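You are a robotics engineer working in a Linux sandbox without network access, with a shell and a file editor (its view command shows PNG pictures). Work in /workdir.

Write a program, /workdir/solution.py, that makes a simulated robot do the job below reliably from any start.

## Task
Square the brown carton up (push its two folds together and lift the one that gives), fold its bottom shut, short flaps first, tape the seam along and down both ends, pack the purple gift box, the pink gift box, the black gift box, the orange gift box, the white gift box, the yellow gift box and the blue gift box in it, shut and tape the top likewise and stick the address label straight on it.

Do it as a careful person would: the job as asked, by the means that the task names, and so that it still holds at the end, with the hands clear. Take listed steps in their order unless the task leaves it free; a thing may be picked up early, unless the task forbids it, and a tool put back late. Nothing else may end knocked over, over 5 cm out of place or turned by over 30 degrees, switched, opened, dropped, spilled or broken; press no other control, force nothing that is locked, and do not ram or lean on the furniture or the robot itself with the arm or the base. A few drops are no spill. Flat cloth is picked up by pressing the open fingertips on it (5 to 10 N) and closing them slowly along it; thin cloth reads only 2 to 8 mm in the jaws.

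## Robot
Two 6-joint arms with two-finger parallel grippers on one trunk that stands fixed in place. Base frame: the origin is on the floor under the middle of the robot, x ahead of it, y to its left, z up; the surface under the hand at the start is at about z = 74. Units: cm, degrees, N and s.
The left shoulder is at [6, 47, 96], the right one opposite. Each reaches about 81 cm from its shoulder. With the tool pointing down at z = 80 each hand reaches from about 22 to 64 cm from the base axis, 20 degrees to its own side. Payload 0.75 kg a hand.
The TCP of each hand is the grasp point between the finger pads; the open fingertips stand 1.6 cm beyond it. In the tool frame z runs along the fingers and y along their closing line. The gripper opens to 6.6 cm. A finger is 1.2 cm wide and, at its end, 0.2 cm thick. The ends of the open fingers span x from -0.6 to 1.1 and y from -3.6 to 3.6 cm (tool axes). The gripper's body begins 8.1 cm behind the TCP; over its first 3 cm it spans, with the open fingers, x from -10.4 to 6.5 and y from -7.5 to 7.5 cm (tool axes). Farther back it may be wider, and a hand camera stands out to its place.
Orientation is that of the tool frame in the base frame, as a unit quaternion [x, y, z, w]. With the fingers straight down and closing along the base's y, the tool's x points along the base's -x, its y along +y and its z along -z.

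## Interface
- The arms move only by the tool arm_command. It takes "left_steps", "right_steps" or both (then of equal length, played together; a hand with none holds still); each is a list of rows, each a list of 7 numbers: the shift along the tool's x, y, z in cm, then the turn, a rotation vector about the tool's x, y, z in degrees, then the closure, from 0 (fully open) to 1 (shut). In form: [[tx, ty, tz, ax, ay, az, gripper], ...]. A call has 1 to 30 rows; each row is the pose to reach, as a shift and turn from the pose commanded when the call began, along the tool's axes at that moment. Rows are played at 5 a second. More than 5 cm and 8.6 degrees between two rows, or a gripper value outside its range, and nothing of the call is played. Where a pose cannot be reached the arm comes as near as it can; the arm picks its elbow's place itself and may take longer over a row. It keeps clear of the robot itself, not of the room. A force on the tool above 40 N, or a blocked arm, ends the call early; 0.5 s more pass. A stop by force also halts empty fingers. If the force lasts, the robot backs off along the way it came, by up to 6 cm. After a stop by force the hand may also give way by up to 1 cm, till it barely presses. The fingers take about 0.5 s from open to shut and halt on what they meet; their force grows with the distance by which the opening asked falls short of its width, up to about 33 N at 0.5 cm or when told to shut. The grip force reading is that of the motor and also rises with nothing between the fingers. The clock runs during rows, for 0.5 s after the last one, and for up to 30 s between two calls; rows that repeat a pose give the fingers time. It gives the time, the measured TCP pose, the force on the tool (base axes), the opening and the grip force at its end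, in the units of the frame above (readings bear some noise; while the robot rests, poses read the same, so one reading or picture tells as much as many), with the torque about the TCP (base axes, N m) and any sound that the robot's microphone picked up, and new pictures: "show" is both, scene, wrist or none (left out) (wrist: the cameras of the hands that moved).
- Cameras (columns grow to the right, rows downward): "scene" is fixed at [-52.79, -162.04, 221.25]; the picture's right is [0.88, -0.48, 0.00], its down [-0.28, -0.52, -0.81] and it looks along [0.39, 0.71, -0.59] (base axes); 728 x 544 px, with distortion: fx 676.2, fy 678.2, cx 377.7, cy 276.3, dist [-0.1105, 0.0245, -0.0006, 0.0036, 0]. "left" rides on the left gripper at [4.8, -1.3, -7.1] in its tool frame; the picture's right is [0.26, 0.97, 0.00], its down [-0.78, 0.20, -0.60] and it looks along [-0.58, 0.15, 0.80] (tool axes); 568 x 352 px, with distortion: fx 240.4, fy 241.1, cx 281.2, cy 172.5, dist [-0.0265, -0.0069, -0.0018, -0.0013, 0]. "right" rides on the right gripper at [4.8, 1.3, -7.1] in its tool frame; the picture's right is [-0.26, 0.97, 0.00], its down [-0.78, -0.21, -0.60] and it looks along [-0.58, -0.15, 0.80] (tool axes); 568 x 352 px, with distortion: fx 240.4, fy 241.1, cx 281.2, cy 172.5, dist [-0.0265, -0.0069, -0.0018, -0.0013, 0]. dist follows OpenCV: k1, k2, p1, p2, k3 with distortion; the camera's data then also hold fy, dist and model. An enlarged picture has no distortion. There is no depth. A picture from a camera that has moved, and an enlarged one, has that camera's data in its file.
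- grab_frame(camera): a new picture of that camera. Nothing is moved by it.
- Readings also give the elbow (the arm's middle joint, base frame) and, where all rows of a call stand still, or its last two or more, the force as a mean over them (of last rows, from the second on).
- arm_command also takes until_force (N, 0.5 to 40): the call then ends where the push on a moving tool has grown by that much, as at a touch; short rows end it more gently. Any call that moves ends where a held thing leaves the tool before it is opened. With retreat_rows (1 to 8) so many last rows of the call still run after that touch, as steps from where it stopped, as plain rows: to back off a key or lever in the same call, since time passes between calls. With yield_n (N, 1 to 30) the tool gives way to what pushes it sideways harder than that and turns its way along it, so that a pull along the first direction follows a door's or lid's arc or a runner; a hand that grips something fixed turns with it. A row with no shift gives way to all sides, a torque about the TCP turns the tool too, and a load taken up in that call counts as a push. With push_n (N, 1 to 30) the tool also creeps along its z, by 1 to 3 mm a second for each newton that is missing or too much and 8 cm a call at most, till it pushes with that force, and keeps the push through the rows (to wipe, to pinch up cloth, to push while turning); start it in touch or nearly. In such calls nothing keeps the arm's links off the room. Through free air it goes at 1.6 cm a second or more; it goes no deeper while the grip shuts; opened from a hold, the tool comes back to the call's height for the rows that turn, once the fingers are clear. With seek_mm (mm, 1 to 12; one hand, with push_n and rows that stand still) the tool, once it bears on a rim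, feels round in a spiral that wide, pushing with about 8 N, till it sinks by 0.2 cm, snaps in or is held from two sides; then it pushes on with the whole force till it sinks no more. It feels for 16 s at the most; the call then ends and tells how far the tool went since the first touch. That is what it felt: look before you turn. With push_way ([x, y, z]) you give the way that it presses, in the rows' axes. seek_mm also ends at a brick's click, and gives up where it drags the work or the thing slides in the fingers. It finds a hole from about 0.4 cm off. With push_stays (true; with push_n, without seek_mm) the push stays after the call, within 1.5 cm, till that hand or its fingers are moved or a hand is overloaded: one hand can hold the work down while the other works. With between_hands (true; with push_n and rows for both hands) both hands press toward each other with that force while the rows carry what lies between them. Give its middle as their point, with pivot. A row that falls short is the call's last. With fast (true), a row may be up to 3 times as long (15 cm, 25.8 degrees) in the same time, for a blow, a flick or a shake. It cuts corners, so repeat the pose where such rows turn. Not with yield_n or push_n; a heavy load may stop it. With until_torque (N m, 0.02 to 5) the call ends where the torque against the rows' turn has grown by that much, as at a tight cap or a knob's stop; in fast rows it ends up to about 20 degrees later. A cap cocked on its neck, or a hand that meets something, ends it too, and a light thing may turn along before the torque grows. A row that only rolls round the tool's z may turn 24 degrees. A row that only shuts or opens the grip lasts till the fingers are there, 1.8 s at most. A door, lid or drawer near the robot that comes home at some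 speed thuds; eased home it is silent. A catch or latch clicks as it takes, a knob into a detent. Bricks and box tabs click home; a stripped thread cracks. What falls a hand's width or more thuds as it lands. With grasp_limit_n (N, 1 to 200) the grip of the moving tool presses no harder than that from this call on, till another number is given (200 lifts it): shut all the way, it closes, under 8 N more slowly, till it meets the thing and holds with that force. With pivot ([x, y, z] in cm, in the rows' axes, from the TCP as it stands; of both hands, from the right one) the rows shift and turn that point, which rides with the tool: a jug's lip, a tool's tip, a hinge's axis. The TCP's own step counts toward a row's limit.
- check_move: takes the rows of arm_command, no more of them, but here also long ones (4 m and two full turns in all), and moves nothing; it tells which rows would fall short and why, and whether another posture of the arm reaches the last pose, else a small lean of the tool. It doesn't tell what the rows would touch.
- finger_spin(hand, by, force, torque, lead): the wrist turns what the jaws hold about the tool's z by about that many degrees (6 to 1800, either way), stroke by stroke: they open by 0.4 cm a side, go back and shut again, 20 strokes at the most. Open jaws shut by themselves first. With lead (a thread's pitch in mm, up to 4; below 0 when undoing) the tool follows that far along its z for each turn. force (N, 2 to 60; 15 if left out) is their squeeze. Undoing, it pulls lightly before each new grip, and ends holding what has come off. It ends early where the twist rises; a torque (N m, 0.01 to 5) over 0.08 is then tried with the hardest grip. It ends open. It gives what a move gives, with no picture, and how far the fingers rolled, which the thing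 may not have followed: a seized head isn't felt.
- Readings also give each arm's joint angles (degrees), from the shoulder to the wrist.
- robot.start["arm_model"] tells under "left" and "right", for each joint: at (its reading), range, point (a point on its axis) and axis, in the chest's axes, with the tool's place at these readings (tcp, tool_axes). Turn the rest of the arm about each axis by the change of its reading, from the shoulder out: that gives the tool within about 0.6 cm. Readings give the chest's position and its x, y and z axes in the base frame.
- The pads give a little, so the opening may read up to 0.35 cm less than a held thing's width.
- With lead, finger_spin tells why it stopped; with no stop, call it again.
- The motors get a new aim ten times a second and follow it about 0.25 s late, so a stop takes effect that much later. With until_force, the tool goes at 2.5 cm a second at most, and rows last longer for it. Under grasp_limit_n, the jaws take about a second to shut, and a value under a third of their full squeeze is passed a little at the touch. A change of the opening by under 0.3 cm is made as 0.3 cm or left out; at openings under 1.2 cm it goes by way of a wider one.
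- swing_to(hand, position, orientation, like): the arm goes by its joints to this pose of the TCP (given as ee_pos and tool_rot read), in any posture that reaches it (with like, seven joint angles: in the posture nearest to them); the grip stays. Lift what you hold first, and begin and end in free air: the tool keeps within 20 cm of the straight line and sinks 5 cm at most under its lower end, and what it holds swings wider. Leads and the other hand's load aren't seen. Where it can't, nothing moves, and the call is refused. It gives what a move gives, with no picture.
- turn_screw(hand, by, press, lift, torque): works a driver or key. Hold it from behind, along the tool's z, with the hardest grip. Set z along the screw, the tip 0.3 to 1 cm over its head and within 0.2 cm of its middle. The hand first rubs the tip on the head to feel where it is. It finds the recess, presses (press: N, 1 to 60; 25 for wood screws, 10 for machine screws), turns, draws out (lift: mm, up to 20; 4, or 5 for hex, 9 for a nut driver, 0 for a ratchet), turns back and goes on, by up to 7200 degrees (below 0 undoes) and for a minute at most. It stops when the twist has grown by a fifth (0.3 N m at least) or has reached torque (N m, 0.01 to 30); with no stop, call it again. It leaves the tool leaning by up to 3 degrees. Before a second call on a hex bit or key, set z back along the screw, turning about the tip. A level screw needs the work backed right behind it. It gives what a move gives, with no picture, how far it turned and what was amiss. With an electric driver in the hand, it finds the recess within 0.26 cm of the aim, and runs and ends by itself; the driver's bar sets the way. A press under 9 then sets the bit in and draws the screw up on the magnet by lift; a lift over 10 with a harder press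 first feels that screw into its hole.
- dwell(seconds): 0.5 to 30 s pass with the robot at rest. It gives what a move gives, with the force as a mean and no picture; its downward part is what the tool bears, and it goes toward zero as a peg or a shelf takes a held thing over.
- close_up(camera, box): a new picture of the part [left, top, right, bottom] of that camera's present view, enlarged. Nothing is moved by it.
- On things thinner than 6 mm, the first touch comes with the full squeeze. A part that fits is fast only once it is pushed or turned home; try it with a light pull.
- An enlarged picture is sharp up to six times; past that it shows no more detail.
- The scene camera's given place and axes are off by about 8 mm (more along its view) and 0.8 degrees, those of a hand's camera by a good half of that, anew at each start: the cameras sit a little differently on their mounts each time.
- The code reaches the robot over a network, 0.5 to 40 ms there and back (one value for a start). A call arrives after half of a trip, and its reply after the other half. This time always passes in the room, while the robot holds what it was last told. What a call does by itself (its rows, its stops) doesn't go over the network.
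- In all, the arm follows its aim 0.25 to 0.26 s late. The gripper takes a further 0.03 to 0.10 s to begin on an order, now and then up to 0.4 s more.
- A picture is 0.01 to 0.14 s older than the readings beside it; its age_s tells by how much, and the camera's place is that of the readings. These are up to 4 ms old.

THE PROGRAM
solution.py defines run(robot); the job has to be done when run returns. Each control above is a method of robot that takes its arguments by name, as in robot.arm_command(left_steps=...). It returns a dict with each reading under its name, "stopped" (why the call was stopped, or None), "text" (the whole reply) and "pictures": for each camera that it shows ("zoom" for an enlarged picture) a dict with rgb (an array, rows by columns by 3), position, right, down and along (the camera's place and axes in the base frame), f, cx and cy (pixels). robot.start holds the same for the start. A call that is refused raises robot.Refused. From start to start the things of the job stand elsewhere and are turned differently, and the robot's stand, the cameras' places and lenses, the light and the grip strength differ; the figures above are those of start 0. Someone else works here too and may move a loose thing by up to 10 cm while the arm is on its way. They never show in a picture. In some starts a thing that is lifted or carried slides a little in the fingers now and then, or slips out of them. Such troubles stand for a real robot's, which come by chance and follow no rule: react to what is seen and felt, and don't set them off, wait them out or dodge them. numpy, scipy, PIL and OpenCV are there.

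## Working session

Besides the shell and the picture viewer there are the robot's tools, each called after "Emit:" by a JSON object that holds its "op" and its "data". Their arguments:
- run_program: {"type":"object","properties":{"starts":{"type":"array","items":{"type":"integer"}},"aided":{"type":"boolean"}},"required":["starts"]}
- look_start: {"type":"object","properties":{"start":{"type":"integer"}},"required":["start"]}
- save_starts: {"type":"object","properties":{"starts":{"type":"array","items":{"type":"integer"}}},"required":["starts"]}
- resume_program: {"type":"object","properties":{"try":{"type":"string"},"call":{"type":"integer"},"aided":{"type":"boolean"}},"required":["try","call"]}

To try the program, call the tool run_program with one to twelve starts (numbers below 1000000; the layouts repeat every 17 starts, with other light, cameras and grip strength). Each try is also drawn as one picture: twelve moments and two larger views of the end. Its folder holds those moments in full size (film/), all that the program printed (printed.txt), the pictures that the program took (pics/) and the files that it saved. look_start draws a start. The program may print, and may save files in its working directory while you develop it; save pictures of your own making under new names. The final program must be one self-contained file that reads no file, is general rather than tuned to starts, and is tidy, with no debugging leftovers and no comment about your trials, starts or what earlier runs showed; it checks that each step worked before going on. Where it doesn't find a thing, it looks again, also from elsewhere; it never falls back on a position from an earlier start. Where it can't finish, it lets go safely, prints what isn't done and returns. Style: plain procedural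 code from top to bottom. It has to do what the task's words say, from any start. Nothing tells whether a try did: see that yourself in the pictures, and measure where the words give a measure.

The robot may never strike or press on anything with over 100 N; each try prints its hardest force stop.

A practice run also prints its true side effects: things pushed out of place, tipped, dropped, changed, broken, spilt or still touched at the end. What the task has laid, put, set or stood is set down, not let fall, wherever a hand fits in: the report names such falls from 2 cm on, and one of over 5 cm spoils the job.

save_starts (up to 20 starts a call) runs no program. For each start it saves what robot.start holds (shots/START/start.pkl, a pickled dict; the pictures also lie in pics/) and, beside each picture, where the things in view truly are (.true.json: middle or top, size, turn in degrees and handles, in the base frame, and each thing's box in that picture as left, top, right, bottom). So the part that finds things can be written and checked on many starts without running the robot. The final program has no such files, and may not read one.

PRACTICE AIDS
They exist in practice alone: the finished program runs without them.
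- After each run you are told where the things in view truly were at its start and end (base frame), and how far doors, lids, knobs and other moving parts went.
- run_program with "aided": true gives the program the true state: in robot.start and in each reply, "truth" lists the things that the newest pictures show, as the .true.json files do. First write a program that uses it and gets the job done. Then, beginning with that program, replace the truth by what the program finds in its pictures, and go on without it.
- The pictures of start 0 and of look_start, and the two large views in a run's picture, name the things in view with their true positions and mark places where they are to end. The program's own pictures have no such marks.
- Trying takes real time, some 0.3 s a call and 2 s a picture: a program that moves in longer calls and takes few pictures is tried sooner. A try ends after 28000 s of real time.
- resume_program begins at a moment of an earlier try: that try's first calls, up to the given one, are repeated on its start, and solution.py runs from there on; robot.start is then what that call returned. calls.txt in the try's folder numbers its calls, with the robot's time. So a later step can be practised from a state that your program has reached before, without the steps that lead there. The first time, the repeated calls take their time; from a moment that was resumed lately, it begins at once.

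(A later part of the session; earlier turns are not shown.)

View /workdir/w/m.png

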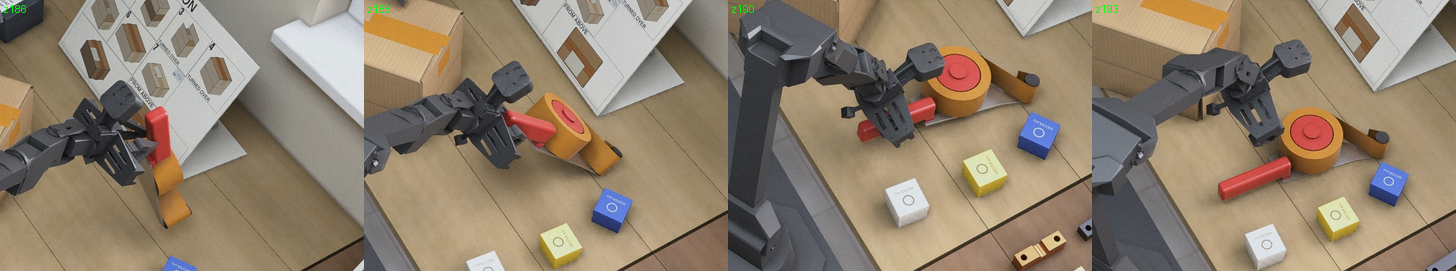

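```bash
cd /workdir && ls && ls src w && cat src/base.py src/motion.py
```

```text
__pycache__
lp.sh
mk.sh
pics
pm.sh
runs
shots
solution.py
src
start0
w
src:
base.py
dev.py
motion.py
motion0.py
motion1.py
shapes.py
vision.py

w:
act.py
dev.py
dry.py
e1.py
e10.py
e11.py
e12.py
e13.py
e14.py
e15.py
e16.py
e17.py
e18.py
e19.py
e2.py
e20.py
e21.py
e22.py
e23.py
e24.py
e25.py
e26.py
e27.py
e28.py
e29.py
e3.py
e30.py
e31.py
e32.py
e33.py
e34.py
e4.py
e5.py
e6.py
e7.py
e8.py
e9.py
fl.py
gun.py
m.png
m0.png
m1.png
m2.png
maps.py
mos.py
off.py
t1.py
t10.py
t11.py
t12.py
t13.py
t14.py
t15.py
t2.py
t3.py
t4.py
t5.py
t6.py
t7.py
t8.py
t9.py
truths.py
up.py
import numpy as np
import cv2
from scipy.spatial.transform import Rotation

HANDS = ("left", "right")
UP = np.array([0.0, 0.0, 1.0])
TABLE = 74.0
UPPER_ARM, FOREARM, HAND_LENGTH, ELBOW_OFFSET = 30.6, 30.0, 20.0, 11.27
JOINT_LOW = np.array([-175.0, -104.0, 2.0, -175.0, -105.0, -175.0])
JOINT_HIGH = np.array([175.0, 70.0, 178.0, 175.0, 126.0, 175.0])
SHOULDER = {"left": np.array([6.0, 47.0, 96.0]), "right": np.array([6.0, -47.0, 96.0])}
SIDE = {"left": 1.0, "right": -1.0}


def vec(*values):
    return np.array(values, float)


def unit(v):
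    v = np.asarray(v, float)
    return v / np.linalg.norm(v)


def turn(axis, degrees):
    return Rotation.from_rotvec(unit(axis) * np.radians(degrees)).as_matrix()


def pose(position, axes=None):
    T = np.eye(4)
    T[:3, 3] = position
    if axes is not None:
        T[:3, :3] = axes
    return T


def inv(T):
    return pose(-T[:3, :3].T @ T[:3, 3], T[:3, :3].T)


def apply(T, points):
    return np.asarray(points, float) @ T[:3, :3].T + T[:3, 3]


def rotvec(R):
    return np.degrees(Rotation.from_matrix(R).as_rotvec())


def from_rotvec(v):
    return Rotation.from_rotvec(np.radians(v)).as_matrix()


def tool_axes(along, closing):
    """Tool frame with the fingers along `along`, closing as near to `closing` as can be."""
    z = unit(along)
    y = unit(np.asarray(closing, float) - z * np.dot(closing, z))
    return np.column_stack([np.cross(y, z), y, z])


def heading(degrees):
    return vec(np.cos(np.radians(degrees)), np.sin(np.radians(degrees)), 0.0)


def wrap(degrees, period=360.0):
    return (degrees + period / 2) % period - period / 2


def blend(A, B, t):
    return pose(A[:3, 3] + t * (B[:3, 3] - A[:3, 3]),
                A[:3, :3] @ from_rotvec(t * rotvec(A[:3, :3].T @ B[:3, :3])))


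def rot_y(d):
    c, s = np.cos(np.radians(d)), np.sin(np.radians(d))
    return np.array([[c, 0, s], [0, 1, 0], [-s, 0, c]])


def rot_z(d):
    c, s = np.cos(np.radians(d)), np.sin(np.radians(d))
    return np.array([[c, -s, 0], [s, c, 0], [0, 0, 1]])


def arm_frames(hand, q):
    """Elbow, wrist and tool pose for the six joint angles."""
    s = SIDE[hand]
    waist = rot_z(-s * q[0])
    elbow = SHOULDER[hand] + waist @ rot_y(q[1] + ELBOW_OFFSET) @ UP * UPPER_ARM
    fore = waist @ rot_y(q[1] + q[2])
    wrist = elbow + fore @ UP * FOREARM
    axes = fore @ rot_z(-s * q[3]) @ rot_y(q[4]) @ rot_z(-s * q[5])
    return elbow, wrist, pose(wrist + axes[:, 2] * HAND_LENGTH, axes)


def arm_postures(hand, T):
    """Both wrist postures (elbow up) that give this tool pose, each with its margin to the joint limits."""
    s = SIDE[hand]
    w = T[:3, 3] - T[:3, 2] * HAND_LENGTH - SHOULDER[hand]
    reach = np.linalg.norm(w)
    cosine = (reach ** 2 - UPPER_ARM ** 2 - FOREARM ** 2) / (2 * UPPER_ARM * FOREARM)
    if abs(cosine) > 1:
        return []
    bend = np.arccos(cosine)
    upper = np.degrees(np.arctan2(np.hypot(w[0], w[1]), w[2])
                       - np.arctan2(FOREARM * np.sin(bend), UPPER_ARM + FOREARM * cosine))
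    q = [-s * np.degrees(np.arctan2(w[1], w[0])), upper - ELBOW_OFFSET, np.degrees(bend) + ELBOW_OFFSET]
    M = (rot_z(-s * q[0]) @ rot_y(q[1] + q[2])).T @ T[:3, :3]
    pitch = np.degrees(np.arccos(np.clip(M[2, 2], -1, 1)))
    first, last = np.degrees(np.arctan2(M[1, 2], M[0, 2])), np.degrees(np.arctan2(M[2, 1], -M[2, 0]))
    out = []
    for a, b, c in ((first, pitch, last), (wrap(first + 180), -pitch, wrap(last + 180))):
        full = np.array(q + [-s * a, b, -s * c])
        margin = min((full - JOINT_LOW).min(), (JOINT_HIGH - full).min(), np.degrees(bend) - 10)
        out.append((full, margin))
    return out


# ---------------------------------------------------------------- arms

FRICTION = vec(0.12, 0.35, 0.37, 0.12, 0.16, 0.23)
SAG_GAIN = vec(0.0, 0.155, 0.08, 0.8, 0.4, 1.0)
SAG_BIAS = vec(0.0, 0.15, 0.0, 0.0, 0.0, 0.0)
GIVE = vec(1.0, 0.3, 0.45, 3.0, 1.5, 3.0)
TIP = vec(0.25, 0.0, 1.6)
STATE = {}


class Trouble(Exception):
    """A step cannot be done or did not work."""


def joint_lines(hand, q):
    """The six joint axes, a point on each, and the tool pose."""
    elbow, wrist, T = arm_frames(hand, q)
    s = SIDE[hand]
    waist = rot_z(-s * q[0])
    fore = waist @ rot_y(q[1] + q[2])
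    axes = np.array([-s * UP, waist[:, 1], waist[:, 1], -s * fore[:, 2],
                     (fore @ rot_z(-s * q[3]))[:, 1], -s * T[:3, 2]])
    return axes, np.array([SHOULDER[hand], SHOULDER[hand], elbow, wrist, wrist, wrist]), T


def torques(axes, points, place, force):
    return (np.cross((place - points) / 100, force) * axes).sum(1)


def lead(hand, q, slack, press):
    """By how much the joints' aim must lead them, against weight, friction and what the tool presses on."""
    axes, points, T = joint_lines(hand, q)
    weight = np.zeros(6)
    for kg, centre, joints in ((0.8, 0.3 * points[1] + 0.7 * points[2], 2), (0.75, 0.4 * points[2] + 0.6 * points[3], 3),
                               (0.9, apply(T, (-1, 0, -13)), 6)):
        weight[:joints] += torques(axes, points, centre, -9.81 * kg * UP)[:joints]
    sag = SAG_BIAS + SAG_GAIN * weight
    friction = FRICTION + vec(0, 0.53 * abs(sag[1]), 0, 0, 0, 0)
    loads = [load for load in (STATE[hand]["load"], press) if load is not None]
    return friction * slack - sag + GIVE * sum(torques(axes, points, apply(T, p), f) for p, f in loads)


def at(hand):
    """The tool's pose as read."""
    reply = STATE["reply"]
    return pose(reply[hand + "_ee_pos"], Rotation.from_quat(reply[hand + "_tool_rot"]).as_matrix())


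def joints(hand):
    return np.delete(STATE["reply"][hand + "_joint angles"], 2)


def opening(hand):
    return STATE["reply"][hand + "_grip_width"]


def goal(hand):
    return STATE[hand]["goal"]


def shifted(T, shift):
    return pose(T[:3, 3] + shift, T[:3, :3])


def lag(hand, point=TIP):
    return apply(at(hand), point) - apply(goal(hand), point)


def put(point, place, axes):
    """The tool pose with these axes that brings this point of the tool to that place."""
    return pose(np.asarray(place, float) - axes @ np.asarray(point, float), axes)


def lean(direction, degrees):
    return -UP * np.cos(np.radians(degrees)) + unit(direction) * np.sin(np.radians(degrees))


def posture(hand, T, near):
    """The joint angles for this pose that lie nearest to `near`, and their margin to the limits."""
    postures = arm_postures(hand, T)
    if not postures:
        return near, -99.0
    return min(postures, key=lambda p: np.abs(p[0] - near).sum())


def call(name, **arguments):
    reply = getattr(STATE["robot"], name)(**arguments)
    if "left_ee_pos" in reply:
        STATE["reply"] = reply
    return reply


def begin(robot):
    STATE.update(robot=robot, reply=robot.start)
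    for hand in HANDS:
        STATE[hand] = dict(q=joints(hand), grip=0.0, load=None, slack=np.zeros(6), goal=at(hand), aim=at(hand))


def swing(hand, T, like=None):
    """Goes by the joints to this pose; it also puts the known aim in step with the robot's."""
    arm = STATE[hand]
    q, margin = posture(hand, T, arm["q"] if like is None else like)
    if margin < -3:
        raise Trouble("the %s hand cannot reach %s" % (hand, T[:3, 3].round()))
    slack = np.clip((q - joints(hand)) / 0.5, -1, 1)
    aimed = q + lead(hand, q, slack, None)
    aim = arm_frames(hand, aimed)[2]
    reply = call("swing_to", hand=hand, position=aim[:3, 3].tolist(), like=np.insert(aimed, 2, 0.0).tolist(),
                 orientation=Rotation.from_matrix(aim[:3, :3]).as_quat().tolist())
    arm.update(goal=T, q=q, slack=slack, aim=aim)
    return not reply["stopped"]


def steps_needed(starts, ends, cm, degrees):
    steps = [inv(A) @ B for A, B in zip(starts, ends)]
    longest = max(max(np.linalg.norm(s[:3, 3]) / cm, np.linalg.norm(rotvec(s[:3, :3])) / degrees) for s in steps)
    return max(1, int(np.ceil(longest - 1e-6)))


def next_row(hand, last, T, press):
    q, margin = posture(hand, T, last["q"])
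    if margin < -3:
        raise Trouble("the %s hand cannot reach %s" % (hand, T[:3, 3].round()))
    slack = np.clip(last["slack"] + (q - last["q"]) / 0.15, -1, 1)
    return dict(goal=T, q=q, slack=slack, aim=arm_frames(hand, q + lead(hand, q, slack, press))[2])


def plan_rows(ways, cm, degrees, press):
    """Cuts the hands' ways into short rows that are played together."""
    rows = [{hand: STATE[hand] for hand in ways}]
    for k in range(max(len(way) for way in ways.values())):
        starts = {hand: rows[-1][hand]["goal"] for hand in ways}
        ends = {hand: way[min(k, len(way) - 1)] for hand, way in ways.items()}
        count = steps_needed(starts.values(), ends.values(), cm, degrees)
        for i in range(count):
            last, row = rows[-1], {}
            for hand in ways:
                pressing = press[hand][k] if isinstance(press.get(hand), list) else press.get(hand)
                row[hand] = next_row(hand, last[hand], blend(starts[hand], ends[hand], (i + 1) / count), pressing)
            parts = steps_needed([last[hand]["aim"] for hand in ways], [row[hand]["aim"] for hand in ways], 4.8, 8.3)
            rows += [{hand: dict(row[hand], aim=blend(last[hand]["aim"], row[hand]["aim"], (j + 1) / parts)) for hand in ways}
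                     for j in range(parts)]
    return rows[1:]


def move(left=None, right=None, cm=3.0, degrees=6.5, press=None, hold=0, **options):
    """Takes the hands through poses in straight lines. `press` gives, by hand, a point of the tool and its force."""
    ways = {hand: way if isinstance(way, list) else [way] for hand, way in zip(HANDS, (left, right)) if way is not None}
    rows = plan_rows(ways, cm, degrees, press or {})
    rows += rows[-1:] * hold
    for first in range(0, len(rows), 30):
        part, steps = rows[first:first + 30], {}
        for hand in ways:
            relative = [inv(STATE[hand]["aim"]) @ row[hand]["aim"] for row in part]
            steps[hand + "_steps"] = [[*T[:3, 3].tolist(), *rotvec(T[:3, :3]).tolist(), STATE[hand]["grip"]] for T in relative]
        reply = call("arm_command", **steps, **options)
        for hand in ways:
            STATE[hand].update(part[-1][hand])
        if reply["stopped"]:
            print("stopped:", reply["stopped"])
            for hand in ways:
                swing(hand, at(hand), joints(hand))
            return False
    return True


def fingers(hand, closure, rows=3, **options):
    STATE[hand]["grip"] = closure
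    call("arm_command", **{hand + "_steps": [[0, 0, 0, 0, 0, 0, closure]] * rows}, **options)


def best_posture(hand, way):
    """The posture at the first pose from which the whole way goes best, and the least margin on that way."""
    best = None, -99.0
    for first, margin in arm_postures(hand, way[0]):
        q = first
        for A, B in zip(way, way[1:]):
            step = inv(A) @ B
            count = 1 + int(max(np.linalg.norm(step[:3, 3]) / 3, np.linalg.norm(rotvec(step[:3, :3])) / 6))
            for i in range(count):
                new, room = posture(hand, blend(A, B, (i + 1) / count), q)
                margin, q = min(margin, room, 40 - np.abs(new - q).max()), new
        if margin > best[1]:
            best = first, margin
    return best
```

```bash
cd /workdir && cat src/dev.py w/fl.py w/gun.py w/act.py w/e34.py mk.sh lp.sh pm.sh
```

```text
import pickle, os, glob, copy
from PIL import Image
np.set_printoptions(precision=2, suppress=True, linewidth=200)
DEV = dict(n=0, log=[])
_call = call

def call(name, **arguments):
    reply = _call(name, **arguments)
    DEV["n"] += 1
    if reply.get("truth"): DEV["truth"] = reply["truth"]
    return reply

_move = move
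def move(*a, **k):
    ok = _move(*a, **k)
    r = STATE["reply"]
    for h in HANDS:
        if k.get(h) is not None and ok:
            s = STATE[h]
            DEV["log"].append((h, s["q"], posture(h, s["aim"], s["q"])[0], posture(h, at(h), s["q"])[0], s["slack"], r[h + "_wrist_force"], r[h + "_ft_torque"], DEV["n"], s["load"]))
    return ok

def show(h, tag=""):
    r = STATE["reply"]; T = at(h); A = goal(h)
    print(DEV["n"], tag, h[0], "pos", T[:3, 3].round(1), "lag", lag(h).round(1), "rot", rotvec(T[:3, :3] @ A[:3, :3].T).round(1), "F", np.round(r[h + "_wrist_force"]), "w", r[h + "_grip_width"], "q", joints(h).round().astype(int))

def dproject(p, X):
    d = np.atleast_2d(X) - p["position"]
    z = d @ p["along"]
    x, y = d @ p["right"] / z, d @ p["down"] / z
    return np.column_stack([p["cx"] + p["f"] * x, p["cy"] + p.get("fy", p["f"]) * y])

def snap(cam, name=None, box=None):
    r = call("grab_frame", camera=cam) if box is None else call("close_up", camera=cam, box=[int(b) for b in box])
    p = next(iter(r["pictures"].values()))
    name = "%s%03d" % (name or cam[0], DEV["n"])
    Image.fromarray(p["rgb"]).save(name + ".png")
    pickle.dump(p | {"truth": r.get("truth"), "tools": {h: at(h) for h in HANDS}, "q": {h: joints(h) for h in HANDS}}, open(name + ".pkl", "wb"))
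    return p

def dzoom(X, radius=25):
    p = DEV.get("scene") or STATE["robot"].start["pictures"]["scene"]
    u, v = dproject(p, X)[0]
    r = radius * p["f"] / np.linalg.norm(X - p["position"])
    return snap("scene", "z", [max(0, u - r * 1.33), max(0, v - r), min(727, u + r * 1.33), min(543, v + r)])

def things():
    t = DEV.get("truth") or STATE["robot"].start["truth"]
    return t["things"] if isinstance(t, dict) else t

def truth(name):
    return next((x for x in things() if x["name"] == name), None)

def angles(X=None, radius=25):
    snap("scene") if X is None else dzoom(np.asarray(X, float), radius)
    short = lambda s: "".join(w[0] for w in s.replace("brown carton", "").replace("bottom", "B").replace("top", "T").replace("flap", "").replace("wall", "W").replace("red tape", "").split()) or "C"
    print("   ", DEV["n"], "; ".join("%s %s" % (short(x["name"]), "%d" % x["now"] if "now" in x else (x.get("centre", x.get("top")), x.get("yaw"), x.get("tilt"))) for x in sorted(things(), key=lambda x: x["name"]) if "carton" in x["name"] or "tape" in x["name"]))

def checkpoint(**extra):
    keep = {k: v for k, v in STATE.items() if k != "robot"}
    keep["reply"] = {k: v for k, v in keep["reply"].items() if k != "pictures"}
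    pickle.dump(dict(state=keep, n=DEV["n"], truth=DEV.get("truth"), scene=DEV.get("scene") or STATE["robot"].start["pictures"]["scene"], extra=extra), open("ck%d.pkl" % DEV["n"], "wb"))
    print("CHECKPOINT", DEV["n"])

def resume(robot, run, n):
    c = pickle.load(open(glob.glob("/workdir/runs/%03d_*/ck%d.pkl" % (run, n))[0], "rb"))
    if "state" in c: STATE.update(c["state"])
    else:
        STATE["reply"] = c["last"]
        for h in HANDS: STATE[h] = dict(q=c["q"][h], grip=c["grip"][h], load=None, slack=c["slack"][h], goal=c["goal"][h], aim=c["aim"][h])
    STATE["robot"] = robot
    DEV.update(n=c["n"], scene=c["scene"], truth=c.get("truth"))
    return c["extra"]

def run(robot):
    try:
        trial(robot)
    except (Trouble, robot.Refused) as e:
        print("TROUBLE", DEV["n"], e)
    pickle.dump(DEV["log"], open("log.pkl", "wb"))
    print(" " * 1500)

def choose(hand, ways, enough=20):
    """The first of these ways that the arm follows with room to spare, else the best; with its first posture."""
    best = None, None, -3.0
    for way in ways:
        q, margin = best_posture(hand, way)
        if margin > best[2]:
            best = way, q, margin
        if margin >= enough:
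            break
    if best[0] is None:
        raise Trouble("the %s hand cannot reach" % hand)
    print("   choose", hand, best[1].round(), round(best[2]))
    return best[:2]

def flap_tips(hinge, n, angles_, r):
    return [hinge + r * (UP * np.cos(a) + n * np.sin(a)) + 0.5 * (UP * np.sin(a) - n * np.cos(a)) for a in np.radians(angles_)]

def carton_now():
    c = truth("brown carton"); v = heading(c["yaw"] + 90)
    return vec(*c["centre"][:2], 92.9) + 8.6 * v, heading(c["yaw"] + 180), v

ROLLER = vec(14.15, -5.1, 0.0)
GRIP = vec(-7.5, -1.69, 0.0)

def gun_in_tool(droop, pivot=(0, 0, -0.3), along=GRIP[0]):
    return pose(pivot, rot_y(droop) @ np.diag([-1.0, 1.0, -1.0])) @ pose(-vec(along, GRIP[1], 0))

def gun_pose(roller, d, psi):
    """Gun pose with the roller's centre there, travelling along d, the handle psi degrees over d."""
    x = -(d * np.cos(np.radians(psi)) + UP * np.sin(np.radians(psi)))
    z = np.cross(UP, d)
    return put(ROLLER, roller, np.column_stack([x, np.cross(z, x), z]))

def gun(tag, X=None, radius=22, cams=()):
    dzoom(apply(at("right"), (0, 0, 6)) if X is None else X, radius)
    for cam in (None,) + tuple(cams):
        if cam: snap(cam)
        g = truth("red tape gun")
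        extra = [x for x in things() if "tape" in x["name"] and "gun" not in x["name"]]
        if extra: print(extra)
        if g:
            I = inv(at("right")); c = apply(I, g["centre"]); hd = apply(I, g["handles"][0])
            print("   ", tag, DEV["n"], cam, "tilt", g.get("tilt"), "yaw", g["yaw"], "centre", g["centre"], "handle", g["handles"][0], "in tool", c.round(1), hd.round(1), "droop", round(np.degrees(np.arctan2(c[2] - hd[2], hd[0] - c[0]))), "w", opening("right"))

HALF = vec(12.15, 8.7, 5.05)
FLAP = 8.6

def rot_x(d):
    return turn((1, 0, 0), d)

def gun_grip(G, pitch, droop):
    """The tool's pose on the handle of the gun that lay at G and is raised about its nose by `pitch`."""
    nose = pose((15.3, 0, -2.9))
    return G @ nose @ pose((0, 0, 0), rot_y(pitch)) @ inv(nose) @ inv(gun_in_tool(droop, (0.25, 0, 1.4)))

def squeeze_ways(C0, C1, squeeze, beta, rho0):
    R = C1[:3, :3] @ C0[:3, :3].T
    ways = {}
    for h in HANDS:
        s = SIDE[h]
        rho = rot_x(rho0) @ UP
        axes = tool_axes(s * np.cos(np.radians(beta)) * vec(1, 0, 0) - np.sin(np.radians(beta)) * rho, np.cross(rho, (s, 0, 0)))
        hold = lambda gap: put(TIP, vec(-s * (HALF[0] + 0.5 + gap), 0, 0), axes)
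        way = [shifted(C0 @ hold(4), 10 * UP), C0 @ hold(2), C0 @ hold(-squeeze)]
        for t in np.linspace(0, 1, 10):
            C = blend(C0, C1, t)
            low = apply(C, [(0, y, z) for y in (-8.9, 8.9) for z in (-13.7, 5.2)])[:, 2].min()
            way.append(shifted(C, (TABLE + 2 - low) * UP) @ hold(-squeeze))
        way += [C1 @ hold(-squeeze), C1 @ hold(2), shifted(C1 @ hold(4), 10 * UP)]
        ways[h] = way
    return ways

def trial(robot):
    resume(robot, 55, 183)
    G = pose(vec(46.2, -33.2, 76.9), rot_z(-3))
    move(right=shifted(goal("right"), UP * 8)); 
    move(right=shifted(gun_grip(G, 70, 135), 6 * UP)); gun("over")
    move(right=[gun_grip(G, p, np.interp(p, [0, 70], [20, 135])) for p in (70, 60, 50, 40)], cm=1.5); gun("half")
    STATE["right"]["load"] = None
    move(right=[gun_grip(G, p, np.interp(p, [0, 70], [20, 135])) for p in (30, 20, 10, 0)], cm=1.5); gun("down")
    fingers("right", 0.0, 4); move(right=shifted(goal("right"), 15 * UP)); gun("free")
    checkpoint()
    g = truth("red tape gun"); G = pose(vec(*g["centre"][:2], 76.9), rot_z(g["yaw"]))
    T = gun_grip(G, 0, 20)
    move(right=shifted(T, 4 * UP)); move(right=T, cm=1); fingers("right", 1, 5); gun("gripped", cams=["right"])
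    move(right=[gun_grip(G, p, np.interp(p, [0, 90], [20, 135])) for p in range(0, 91, 10)], cm=1.5); gun("raised")
    move(right=shifted(goal("right"), 4 * UP)); gun("lifted")
    move(right=pose(goal("right")[:3, 3], turn(goal("right")[:3, 1], -15) @ goal("right")[:3, :3])); gun("tilted", cams=["right"])
    checkpoint()
#!/bin/bash
# usage: mk.sh files...
cat "$@" > /workdir/solution.py && python3 -m py_compile /workdir/solution.py && wc -l /workdir/solution.py
#!/bin/bash
d=$(ls -d /workdir/runs/* | tail -1); echo $d; cut -c1-${1:-260} $d/printed.txt | grep -v '^ *$'
#!/bin/bash
# usage: pm.sh cols scale names...   (mosaic from the last run)
d=$(ls -d /workdir/runs/* | tail -1); c=$1; s=$2; shift 2
rm -f /workdir/w/m.png; cd $d; python3 /workdir/w/mos.py $c $s $(for n in "$@"; do ls $n.png; done)
```

```bash
cd /workdir && cat w/e9.py w/up.py w/e20.py
```

```text
def run(robot):
    e = resume(robot, 19, 14); o, u, v, z = e["o"], e["u"], e["v"], e["z"]
    P = lambda a, b, c: o + a * u + b * v + c * UP
    R = lambda a, c, t=12: put((0.25, -3.3, 1.6), P(a, -1, c), tool_axes(lean(u, t), u))
    move(right=R(-30.3, 0.7), cm=0.5); move(right=R(-28.3, 0.7), cm=0.5)
    move(right=R(-24.4, 0.7), cm=0.7); show("right"); show("left")
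    def arc(th):
        c = vec(-10.6 - 17 * np.cos(np.radians(th)), 0.3 + 17 * np.sin(np.radians(th)))
        d = unit(vec(13.4, 0.3) - c)
        c = c + d * np.interp(th, [2, 30, 60, 120], [3.2, 2.6, 1.6, 1.2])
        return R(c[0], c[1], np.interp(th, [20, 120], [12, 45]))
    for a0, a1 in ((2, 30), (30, 60), (60, 90), (90, 105), (105, 120)):
        move(right=[arc(a) for a in np.linspace(a0, a1, 8)[1:]]); show("right"); show("left"); angles(P(0, 0, 8), 24)
        checkpoint(o=o, u=u, v=v)
    move(right=sh("right", -u * 4 + UP * 1)); move(right=sh("right", -u * 10 + UP * 4)); angles(P(0, 0, 8), 24)
    note(robot.dwell(seconds=10)); angles(P(0, 0, 8), 24)
    checkpoint(o=o, u=u, v=v)
    quiet()

def stand_up(C0, C1, h="right", slant=25, dip=12):
    """C0: lying, x=u, y=up, z=away."""
    s = SIDE[h]
    u, v = C0[:3, 0], C0[:3, 2]
    spot = apply(C0, (s * 4.5, 8.5, -11.2))
    best = None
    for roll in (1, -1):
        R = tool_axes(v * np.cos(np.radians(slant)) - s * u * np.sin(np.radians(slant)), roll * UP)
        G = inv(C0) @ pose(spot, R)
        first = pose(spot, turn(u, dip) @ R)
        over = pose(C1[:3, 3], turn(C1[:3, 0], 11) @ C1[:3, :3])
        end = pose((C1 @ G)[:3, 3], (over @ G)[:3, :3])
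        way = [shifted(first, -R[:, 2] * 7 + UP * 12), shifted(first, -R[:, 2] * 7), first]
        for t in np.linspace(0, 1, 7):
            B = blend(first, end, t)
            tilt = np.radians(dip + t * (101 - dip) - 8 + np.array([-4, 0, 4]))
            way.append(pose((*B[:2, 3], TABLE + 2 + (17.2 * np.cos(tilt) + 25.2 * np.sin(tilt)).max()), B[:3, :3]))
        way.append(shifted(C1 @ G, -0.3 * UP))
        q, m = best_posture(h, way); print(roll, q, m)
        if best is None or m > best[0]: best = m, q, way
    m, q, way = best
    STATE[h]["grip"] = 0.0
    swing(h, way[0], q); move(**{h: way[1]}); move(**{h: way[2]}, cm=1.5)
    fingers(h, 1, 6, grasp_limit_n=20); show(h)
    for part in (way[3:4], way[4:7], way[7:10], way[10:]):
        move(**{h: part}, cm=1.5, degrees=4); show(h); angles(C1[:3, 3], 30)
    fingers(h, 0.5, 4)
    move(**{h: shifted(goal(h), -goal(h)[:3, 2] * 4 + 7 * UP)})


def flap_tips(hinge, n, angles_, r):
    return [hinge + r * (UP * np.cos(a) + n * np.sin(a)) + 0.5 * (UP * np.sin(a) - n * np.cos(a)) for a in np.radians(angles_)]

def trial(robot):
    resume(robot, 35, 55)
    mid = vec(39.15, -5.3, 92.4); u = heading(85); v = heading(-5)
    A = np.arange(-20, 171, 10)
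    ways = {}
    for h in HANDS:
        s = SIDE[h]; n = -s * u
        R0 = tool_axes(-UP, turn(UP, 45 * s) @ u)
        W = [put(TIP, p, turn(np.cross(n, UP), np.interp(a, [0, 90, 165], [30, 20, -12])) @ R0) for a, p in zip(A, flap_tips(mid - 12.1 * n, n, A, 6.0))]
        ways[h] = W
        print(h, best_posture(h, [goal(h)] + W), W[0][:3, 2], W[0][:3, 0])
    L, R = ways["left"], ways["right"]
    move(left=shifted(L[0], 8 * UP), right=shifted(R[0], 8 * UP))
    for a, b in ((0, 12), (12, 15), (15, 17), (17, 19), (19, 20)):
        move(left=L[a:b], right=R[a:b], cm=1.0); show("left"); show("right"); angles(mid, 22)
    checkpoint()
    move(left=L[10:][::-1] + [shifted(L[10], UP * 10 + u * 5)], right=R[10:][::-1] + [shifted(R[10], UP * 10 - u * 5)]); angles(mid, 22)
    call("dwell", seconds=10); angles(mid, 22)
    checkpoint()
```

```bash
cd /workdir && cat w/e22.py w/e23.py w/e26.py w/e28.py w/e30.py w/e31.py
```

```text
def trial(robot):
    resume(robot, 37, 70)
    mid = vec(38.8, -5.5, 92.9); u = heading(85); v = heading(-5)
    C0 = pose(mid, rot_z(85)); C1 = pose(vec(37, -5, 92.9), rot_z(135))
    def pinch(roll):
        G = pose(mid - 8.6 * v + 6.5 * UP, tool_axes(lean(u, 35), roll * v))
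        return [shifted(G, 7 * UP), G] + [blend(C0, C1, t) @ inv(C0) @ G for t in (0.33, 0.66, 1)]
    way, q = choose("right", [pinch(r) for r in (1, -1)])
    move(left=shifted(goal("left"), u * 12))
    STATE["right"]["grip"] = 0.0
    swing("right", way[0], q); move(right=way[1]); fingers("right", 1, 5); move(right=way[2:], cm=1.5, degrees=3); fingers("right", 0.5)
    move(right=shifted(way[-1], 8 * UP)); fingers("right", 1); angles(mid, 22)
    mid, u, v = carton_now()
    checkpoint()
    ways = {}
    A = np.arange(-20, 111, 10)
    for h in HANDS:
        s = SIDE[h]; n = -s * v
        toward = np.sign((SHOULDER[h] - mid) @ u) * u
        def fold(side, roll):
            R = tool_axes(unit(lean(n, 33) - toward * np.tan(np.radians(side))), turn(UP, roll) @ u)
            W = [put(TIP, p, R) for p in flap_tips(mid - 8.55 * n, n, A, 6.0)]
            return [shifted(W[0], UP * 6)] + W
        ways[h], q = choose(h, [fold(side, roll) for side in (0, 15, 25) for roll in (0, 180)])
        swing(h, ways[h][0], q)
    L, R = ways["left"], ways["right"]
    for a, b in ((1, 6), (6, 10), (10, 13), (13, 15)):
        move(left=L[a:b], right=R[a:b], cm=1.0); show("left"); show("right"); angles(mid, 22)
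    checkpoint()
    move(left=shifted(L[12], UP * 10 + v * 3), right=shifted(R[12], UP * 10 - v * 3)); angles(mid, 22)
    checkpoint()

def trial(robot):
    resume(robot, 42, 89)
    mid = vec(37.1, -5.3, 92.9); u = heading(131); v = heading(41)
    tip = apply(goal("right"), TIP)
    Rr = turn(u, -22) @ goal("right")[:3, :3]
    if Rr[2, 2] < goal("right")[2, 2]: Rr = turn(u, 22) @ goal("right")[:3, :3]
    move(right=put(TIP, vec(*tip[:2], 92.0), Rr), left=shifted(goal("left"), UP * 11 + v * 5)); angles(mid, 22)
    g = np.radians(38); w = u * np.sin(g) + v * np.cos(g); c = u * np.cos(g) - v * np.sin(g)
    def hold(roll):
        R = tool_axes(lean(-w, 48), roll * c)
        W = [put(TIP, p + 3.45 * c, R) for p in flap_tips(mid + 8.55 * v - 6.5 * u, -v, np.arange(25, 96, 10), 6.6)]
        return [shifted(W[0], 3 * UP + 2 * w)] + W + [shifted(W[-1], -1.0 * UP)]
    way, q = choose("left", [hold(r) for r in (1,)])
    STATE["left"]["grip"] = 0.0
    move(left=way[:2]); move(left=way[2:], cm=1); show("left"); angles(mid, 22)
    move(right=shifted(goal("right"), UP * 12 - v * 8)); show("left"); angles(mid, 22)
    dzoom(vec(46, -33, 76), 18); g = truth("red tape gun") or dict(centre=(46.2, -33.2, 76.7), yaw=-3); print(g)
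    G = pose(vec(*g["centre"][:2], 76.7), rot_z(g["yaw"]))
    T = G @ inv(gun_in_tool(0))
    STATE["right"]["grip"] = 0.0
    swing("right", shifted(T, UP * 22)); move(right=shifted(T, UP * 4)); move(right=T, cm=1); fingers("right", 1, 5, grasp_limit_n=200); show("right"); gun("gripped")
    checkpoint(G=G)
    move(right=shifted(T, UP * 27), cm=2); gun("lifted")
    STATE["right"]["load"] = (vec(0, 1, 8), 4.5 * UP)
    M = inv(gun_in_tool(135))
    A = gun_pose(vec(40, -30, 82), -u, 90) @ M
    move(right=A); show("right"); gun("turned")
    checkpoint(G=G)
    fingers("right", 1, 8, grasp_limit_n=10); gun("loose"); fingers("right", 1, 6, grasp_limit_n=200); gun("firm"); snap("right")
    checkpoint(G=G)

def trial(robot):
    resume(robot, 46, 124)
    mid = vec(36.5, -5.0, 92.9); u = heading(130); v = heading(40)
    K = pose((4.96, 2.19, 8.01), Rotation.from_matrix([[0.697, -0.034, -0.716], [0.025, 0.999, -0.023], [0.717, -0.001, 0.697]]).as_matrix()); M = inv(K); RP = apply(K, ROLLER)
    STATE["right"]["load"] = (apply(K, (2, 0, 0)), 2.5 * UP)
    P = lambda a, c, psi, b=-0.4: gun_pose(mid + a * u + b * v + c * UP, -u, psi) @ M
    def look(tag):
        r = apply(at("right"), RP) - mid
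        print(DEV["n"], tag, "roller", np.array([r @ u, r @ v, r[2]]).round(1), "lag", lag("right", RP).round(1), "F", np.round(STATE["reply"]["right_wrist_force"]), "w", opening("right"))
        gun(tag, mid + (r @ u) * u, 13)
    move(right=P(8.0, -4.5, 88), cm=0.7); look("press")
    move(right=P(8.0, -1, 88), cm=0.7); look("up")
    move(right=[P(9.5, 0.5, 84), P(11, 1.3, 78), P(10.5, 1.0, 72), P(9.5, -1.0, 68), P(9, -2.0, 65)], cm=0.7); look("over")
    move(right=[P(7, -2.0, 65)], cm=0.7); look("along")
    checkpoint()
    move(right=P(7, 4, 70), cm=0.7); look("lift")
    move(right=[P(7, 5, 75, -8), P(-10, 5, 75, -14)]); look("away"); angles(mid + 8 * u, 10)

def trial(robot):
    resume(robot, 47, 132)
    mid = vec(36.5, -5.0, 92.9); u = heading(130); v = heading(40)
    K = pose((4.96, 2.19, 8.01), Rotation.from_matrix([[0.697, -0.034, -0.716], [0.025, 0.999, -0.023], [0.717, -0.001, 0.697]]).as_matrix()); M = inv(K); RP = apply(K, ROLLER)
    P = lambda a, c, psi, b=-0.4: gun_pose(mid + a * u + b * v + c * UP, -u, psi) @ M
    def look(tag):
        r = apply(at("right"), RP) - mid
        print(DEV["n"], tag, "roller", np.array([r @ u, r @ v, r[2]]).round(1), "F", np.round(STATE["reply"]["right_wrist_force"]), "w", opening("right"))
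    move(right=[P(11.5, -1, 70), P(12.5, 2, 70), P(10.5, 2, 68), P(10, 0, 68)], cm=1); look("top")
    L = goal("left")
    move(left=[shifted(L, 4 * UP), shifted(L, 4 * UP + 7 * v + 3 * u)]); fingers("left", 1); move(left=shifted(L, 0.5 * UP + 6.5 * v + 3 * u), cm=1); show("left")
    angles(mid, 16)
    checkpoint()
    for a, c in ((7, 1.5), (3, 1.0), (-1, 0.5), (-5, 0.0), (-9, -0.5), (-11, -1.0)):
        move(right=[P(a + 3, c, 62), P(a, c, 62)], cm=1); look("at %s" % c); gun("", mid, 16)
    checkpoint()

def trial(robot):
    resume(robot, 49, 149)
    mid = vec(36.5, -5.0, 92.9); u = heading(130); v = heading(40)
    K = pose((4.96, 2.19, 8.01), Rotation.from_matrix([[0.697, -0.034, -0.716], [0.025, 0.999, -0.023], [0.717, -0.001, 0.697]]).as_matrix()); M = inv(K); RP = apply(K, ROLLER)
    P = lambda a, c, psi, b=-0.4: gun_pose(mid + a * u + b * v + c * UP, -u, psi) @ M
    def look(tag):
        r = apply(at("right"), RP) - mid
        print(DEV["n"], tag, "roller", np.array([r @ u, r @ v, r[2]]).round(1), "F", np.round(STATE["reply"]["right_wrist_force"]), "w", opening("right"), joints("right").round())
        dzoom(mid - 13 * u - 2 * UP, 7)
    move(right=[P(-13, -0.3, 50), P(-15, 0, 40), P(-15, -1.5, 30), P(-12.5, -1.5, 25)], cm=0.7, degrees=4)
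    for a, c, psi in ((-11, -1.5, 25), (-10, -1.5, 25), (-10, -3, 25), (-10, -4.5, 25), (-10, -6, 25), (-15, -6, 25), (-20, -5, 45)):
        move(right=P(a, c, psi), cm=0.7, degrees=4); look("%s %s %s" % (a, c, psi))
    checkpoint()
    move(left=shifted(goal("left"), 10 * UP))
    for R in (tool_axes(lean(-u, 50), -v), tool_axes(lean(-u, 50), v)):
        T = pose(mid + 24 * u + 6 * UP, R); q, m = best_posture("left", [T]); print(q, m)
        if m > 0: break
    STATE["left"]["grip"] = 0.0
    swing("left", T, q); fingers("left", 0); snap("left")

def trial(robot):
    resume(robot, 54, 165)
    mid = vec(36.5, -5.0, 92.9); u = heading(130); v = heading(40)
    K = pose((4.96, 2.19, 8.01), Rotation.from_matrix([[0.697, -0.034, -0.716], [0.025, 0.999, -0.023], [0.717, -0.001, 0.697]]).as_matrix()); M = inv(K); RP = apply(K, ROLLER)
    P = lambda a, c, psi, b=-0.4: gun_pose(mid + a * u + b * v + c * UP, -u, psi) @ M
    def look(tag):
        r = apply(at("right"), RP) - mid
        print(DEV["n"], tag, "roller", np.array([r @ u, r @ v, r[2]]).round(1), "F", np.round(STATE["reply"]["right_wrist_force"]), "w", opening("right"), joints("right").round())
        dzoom(mid - 15 * u - 3 * UP, 9)
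    for part in (((-15, -0.5, 25), (-10.5, -0.5, 25), (-10.5, -5, 25), (-15.5, -5, 25)), ((-15.5, -5, 60),), ((-15, -8, 60),), ((-12.5, -8, 60),), ((-17, -6, 45),), ((-20, -5, 45),), ((-22, -5, 45),), ((-24, -5, 45),), ((-26, -5, 45),)):
        move(right=[P(*p) for p in part], cm=0.7, degrees=4); look(str(part[-1]))
    checkpoint()
```

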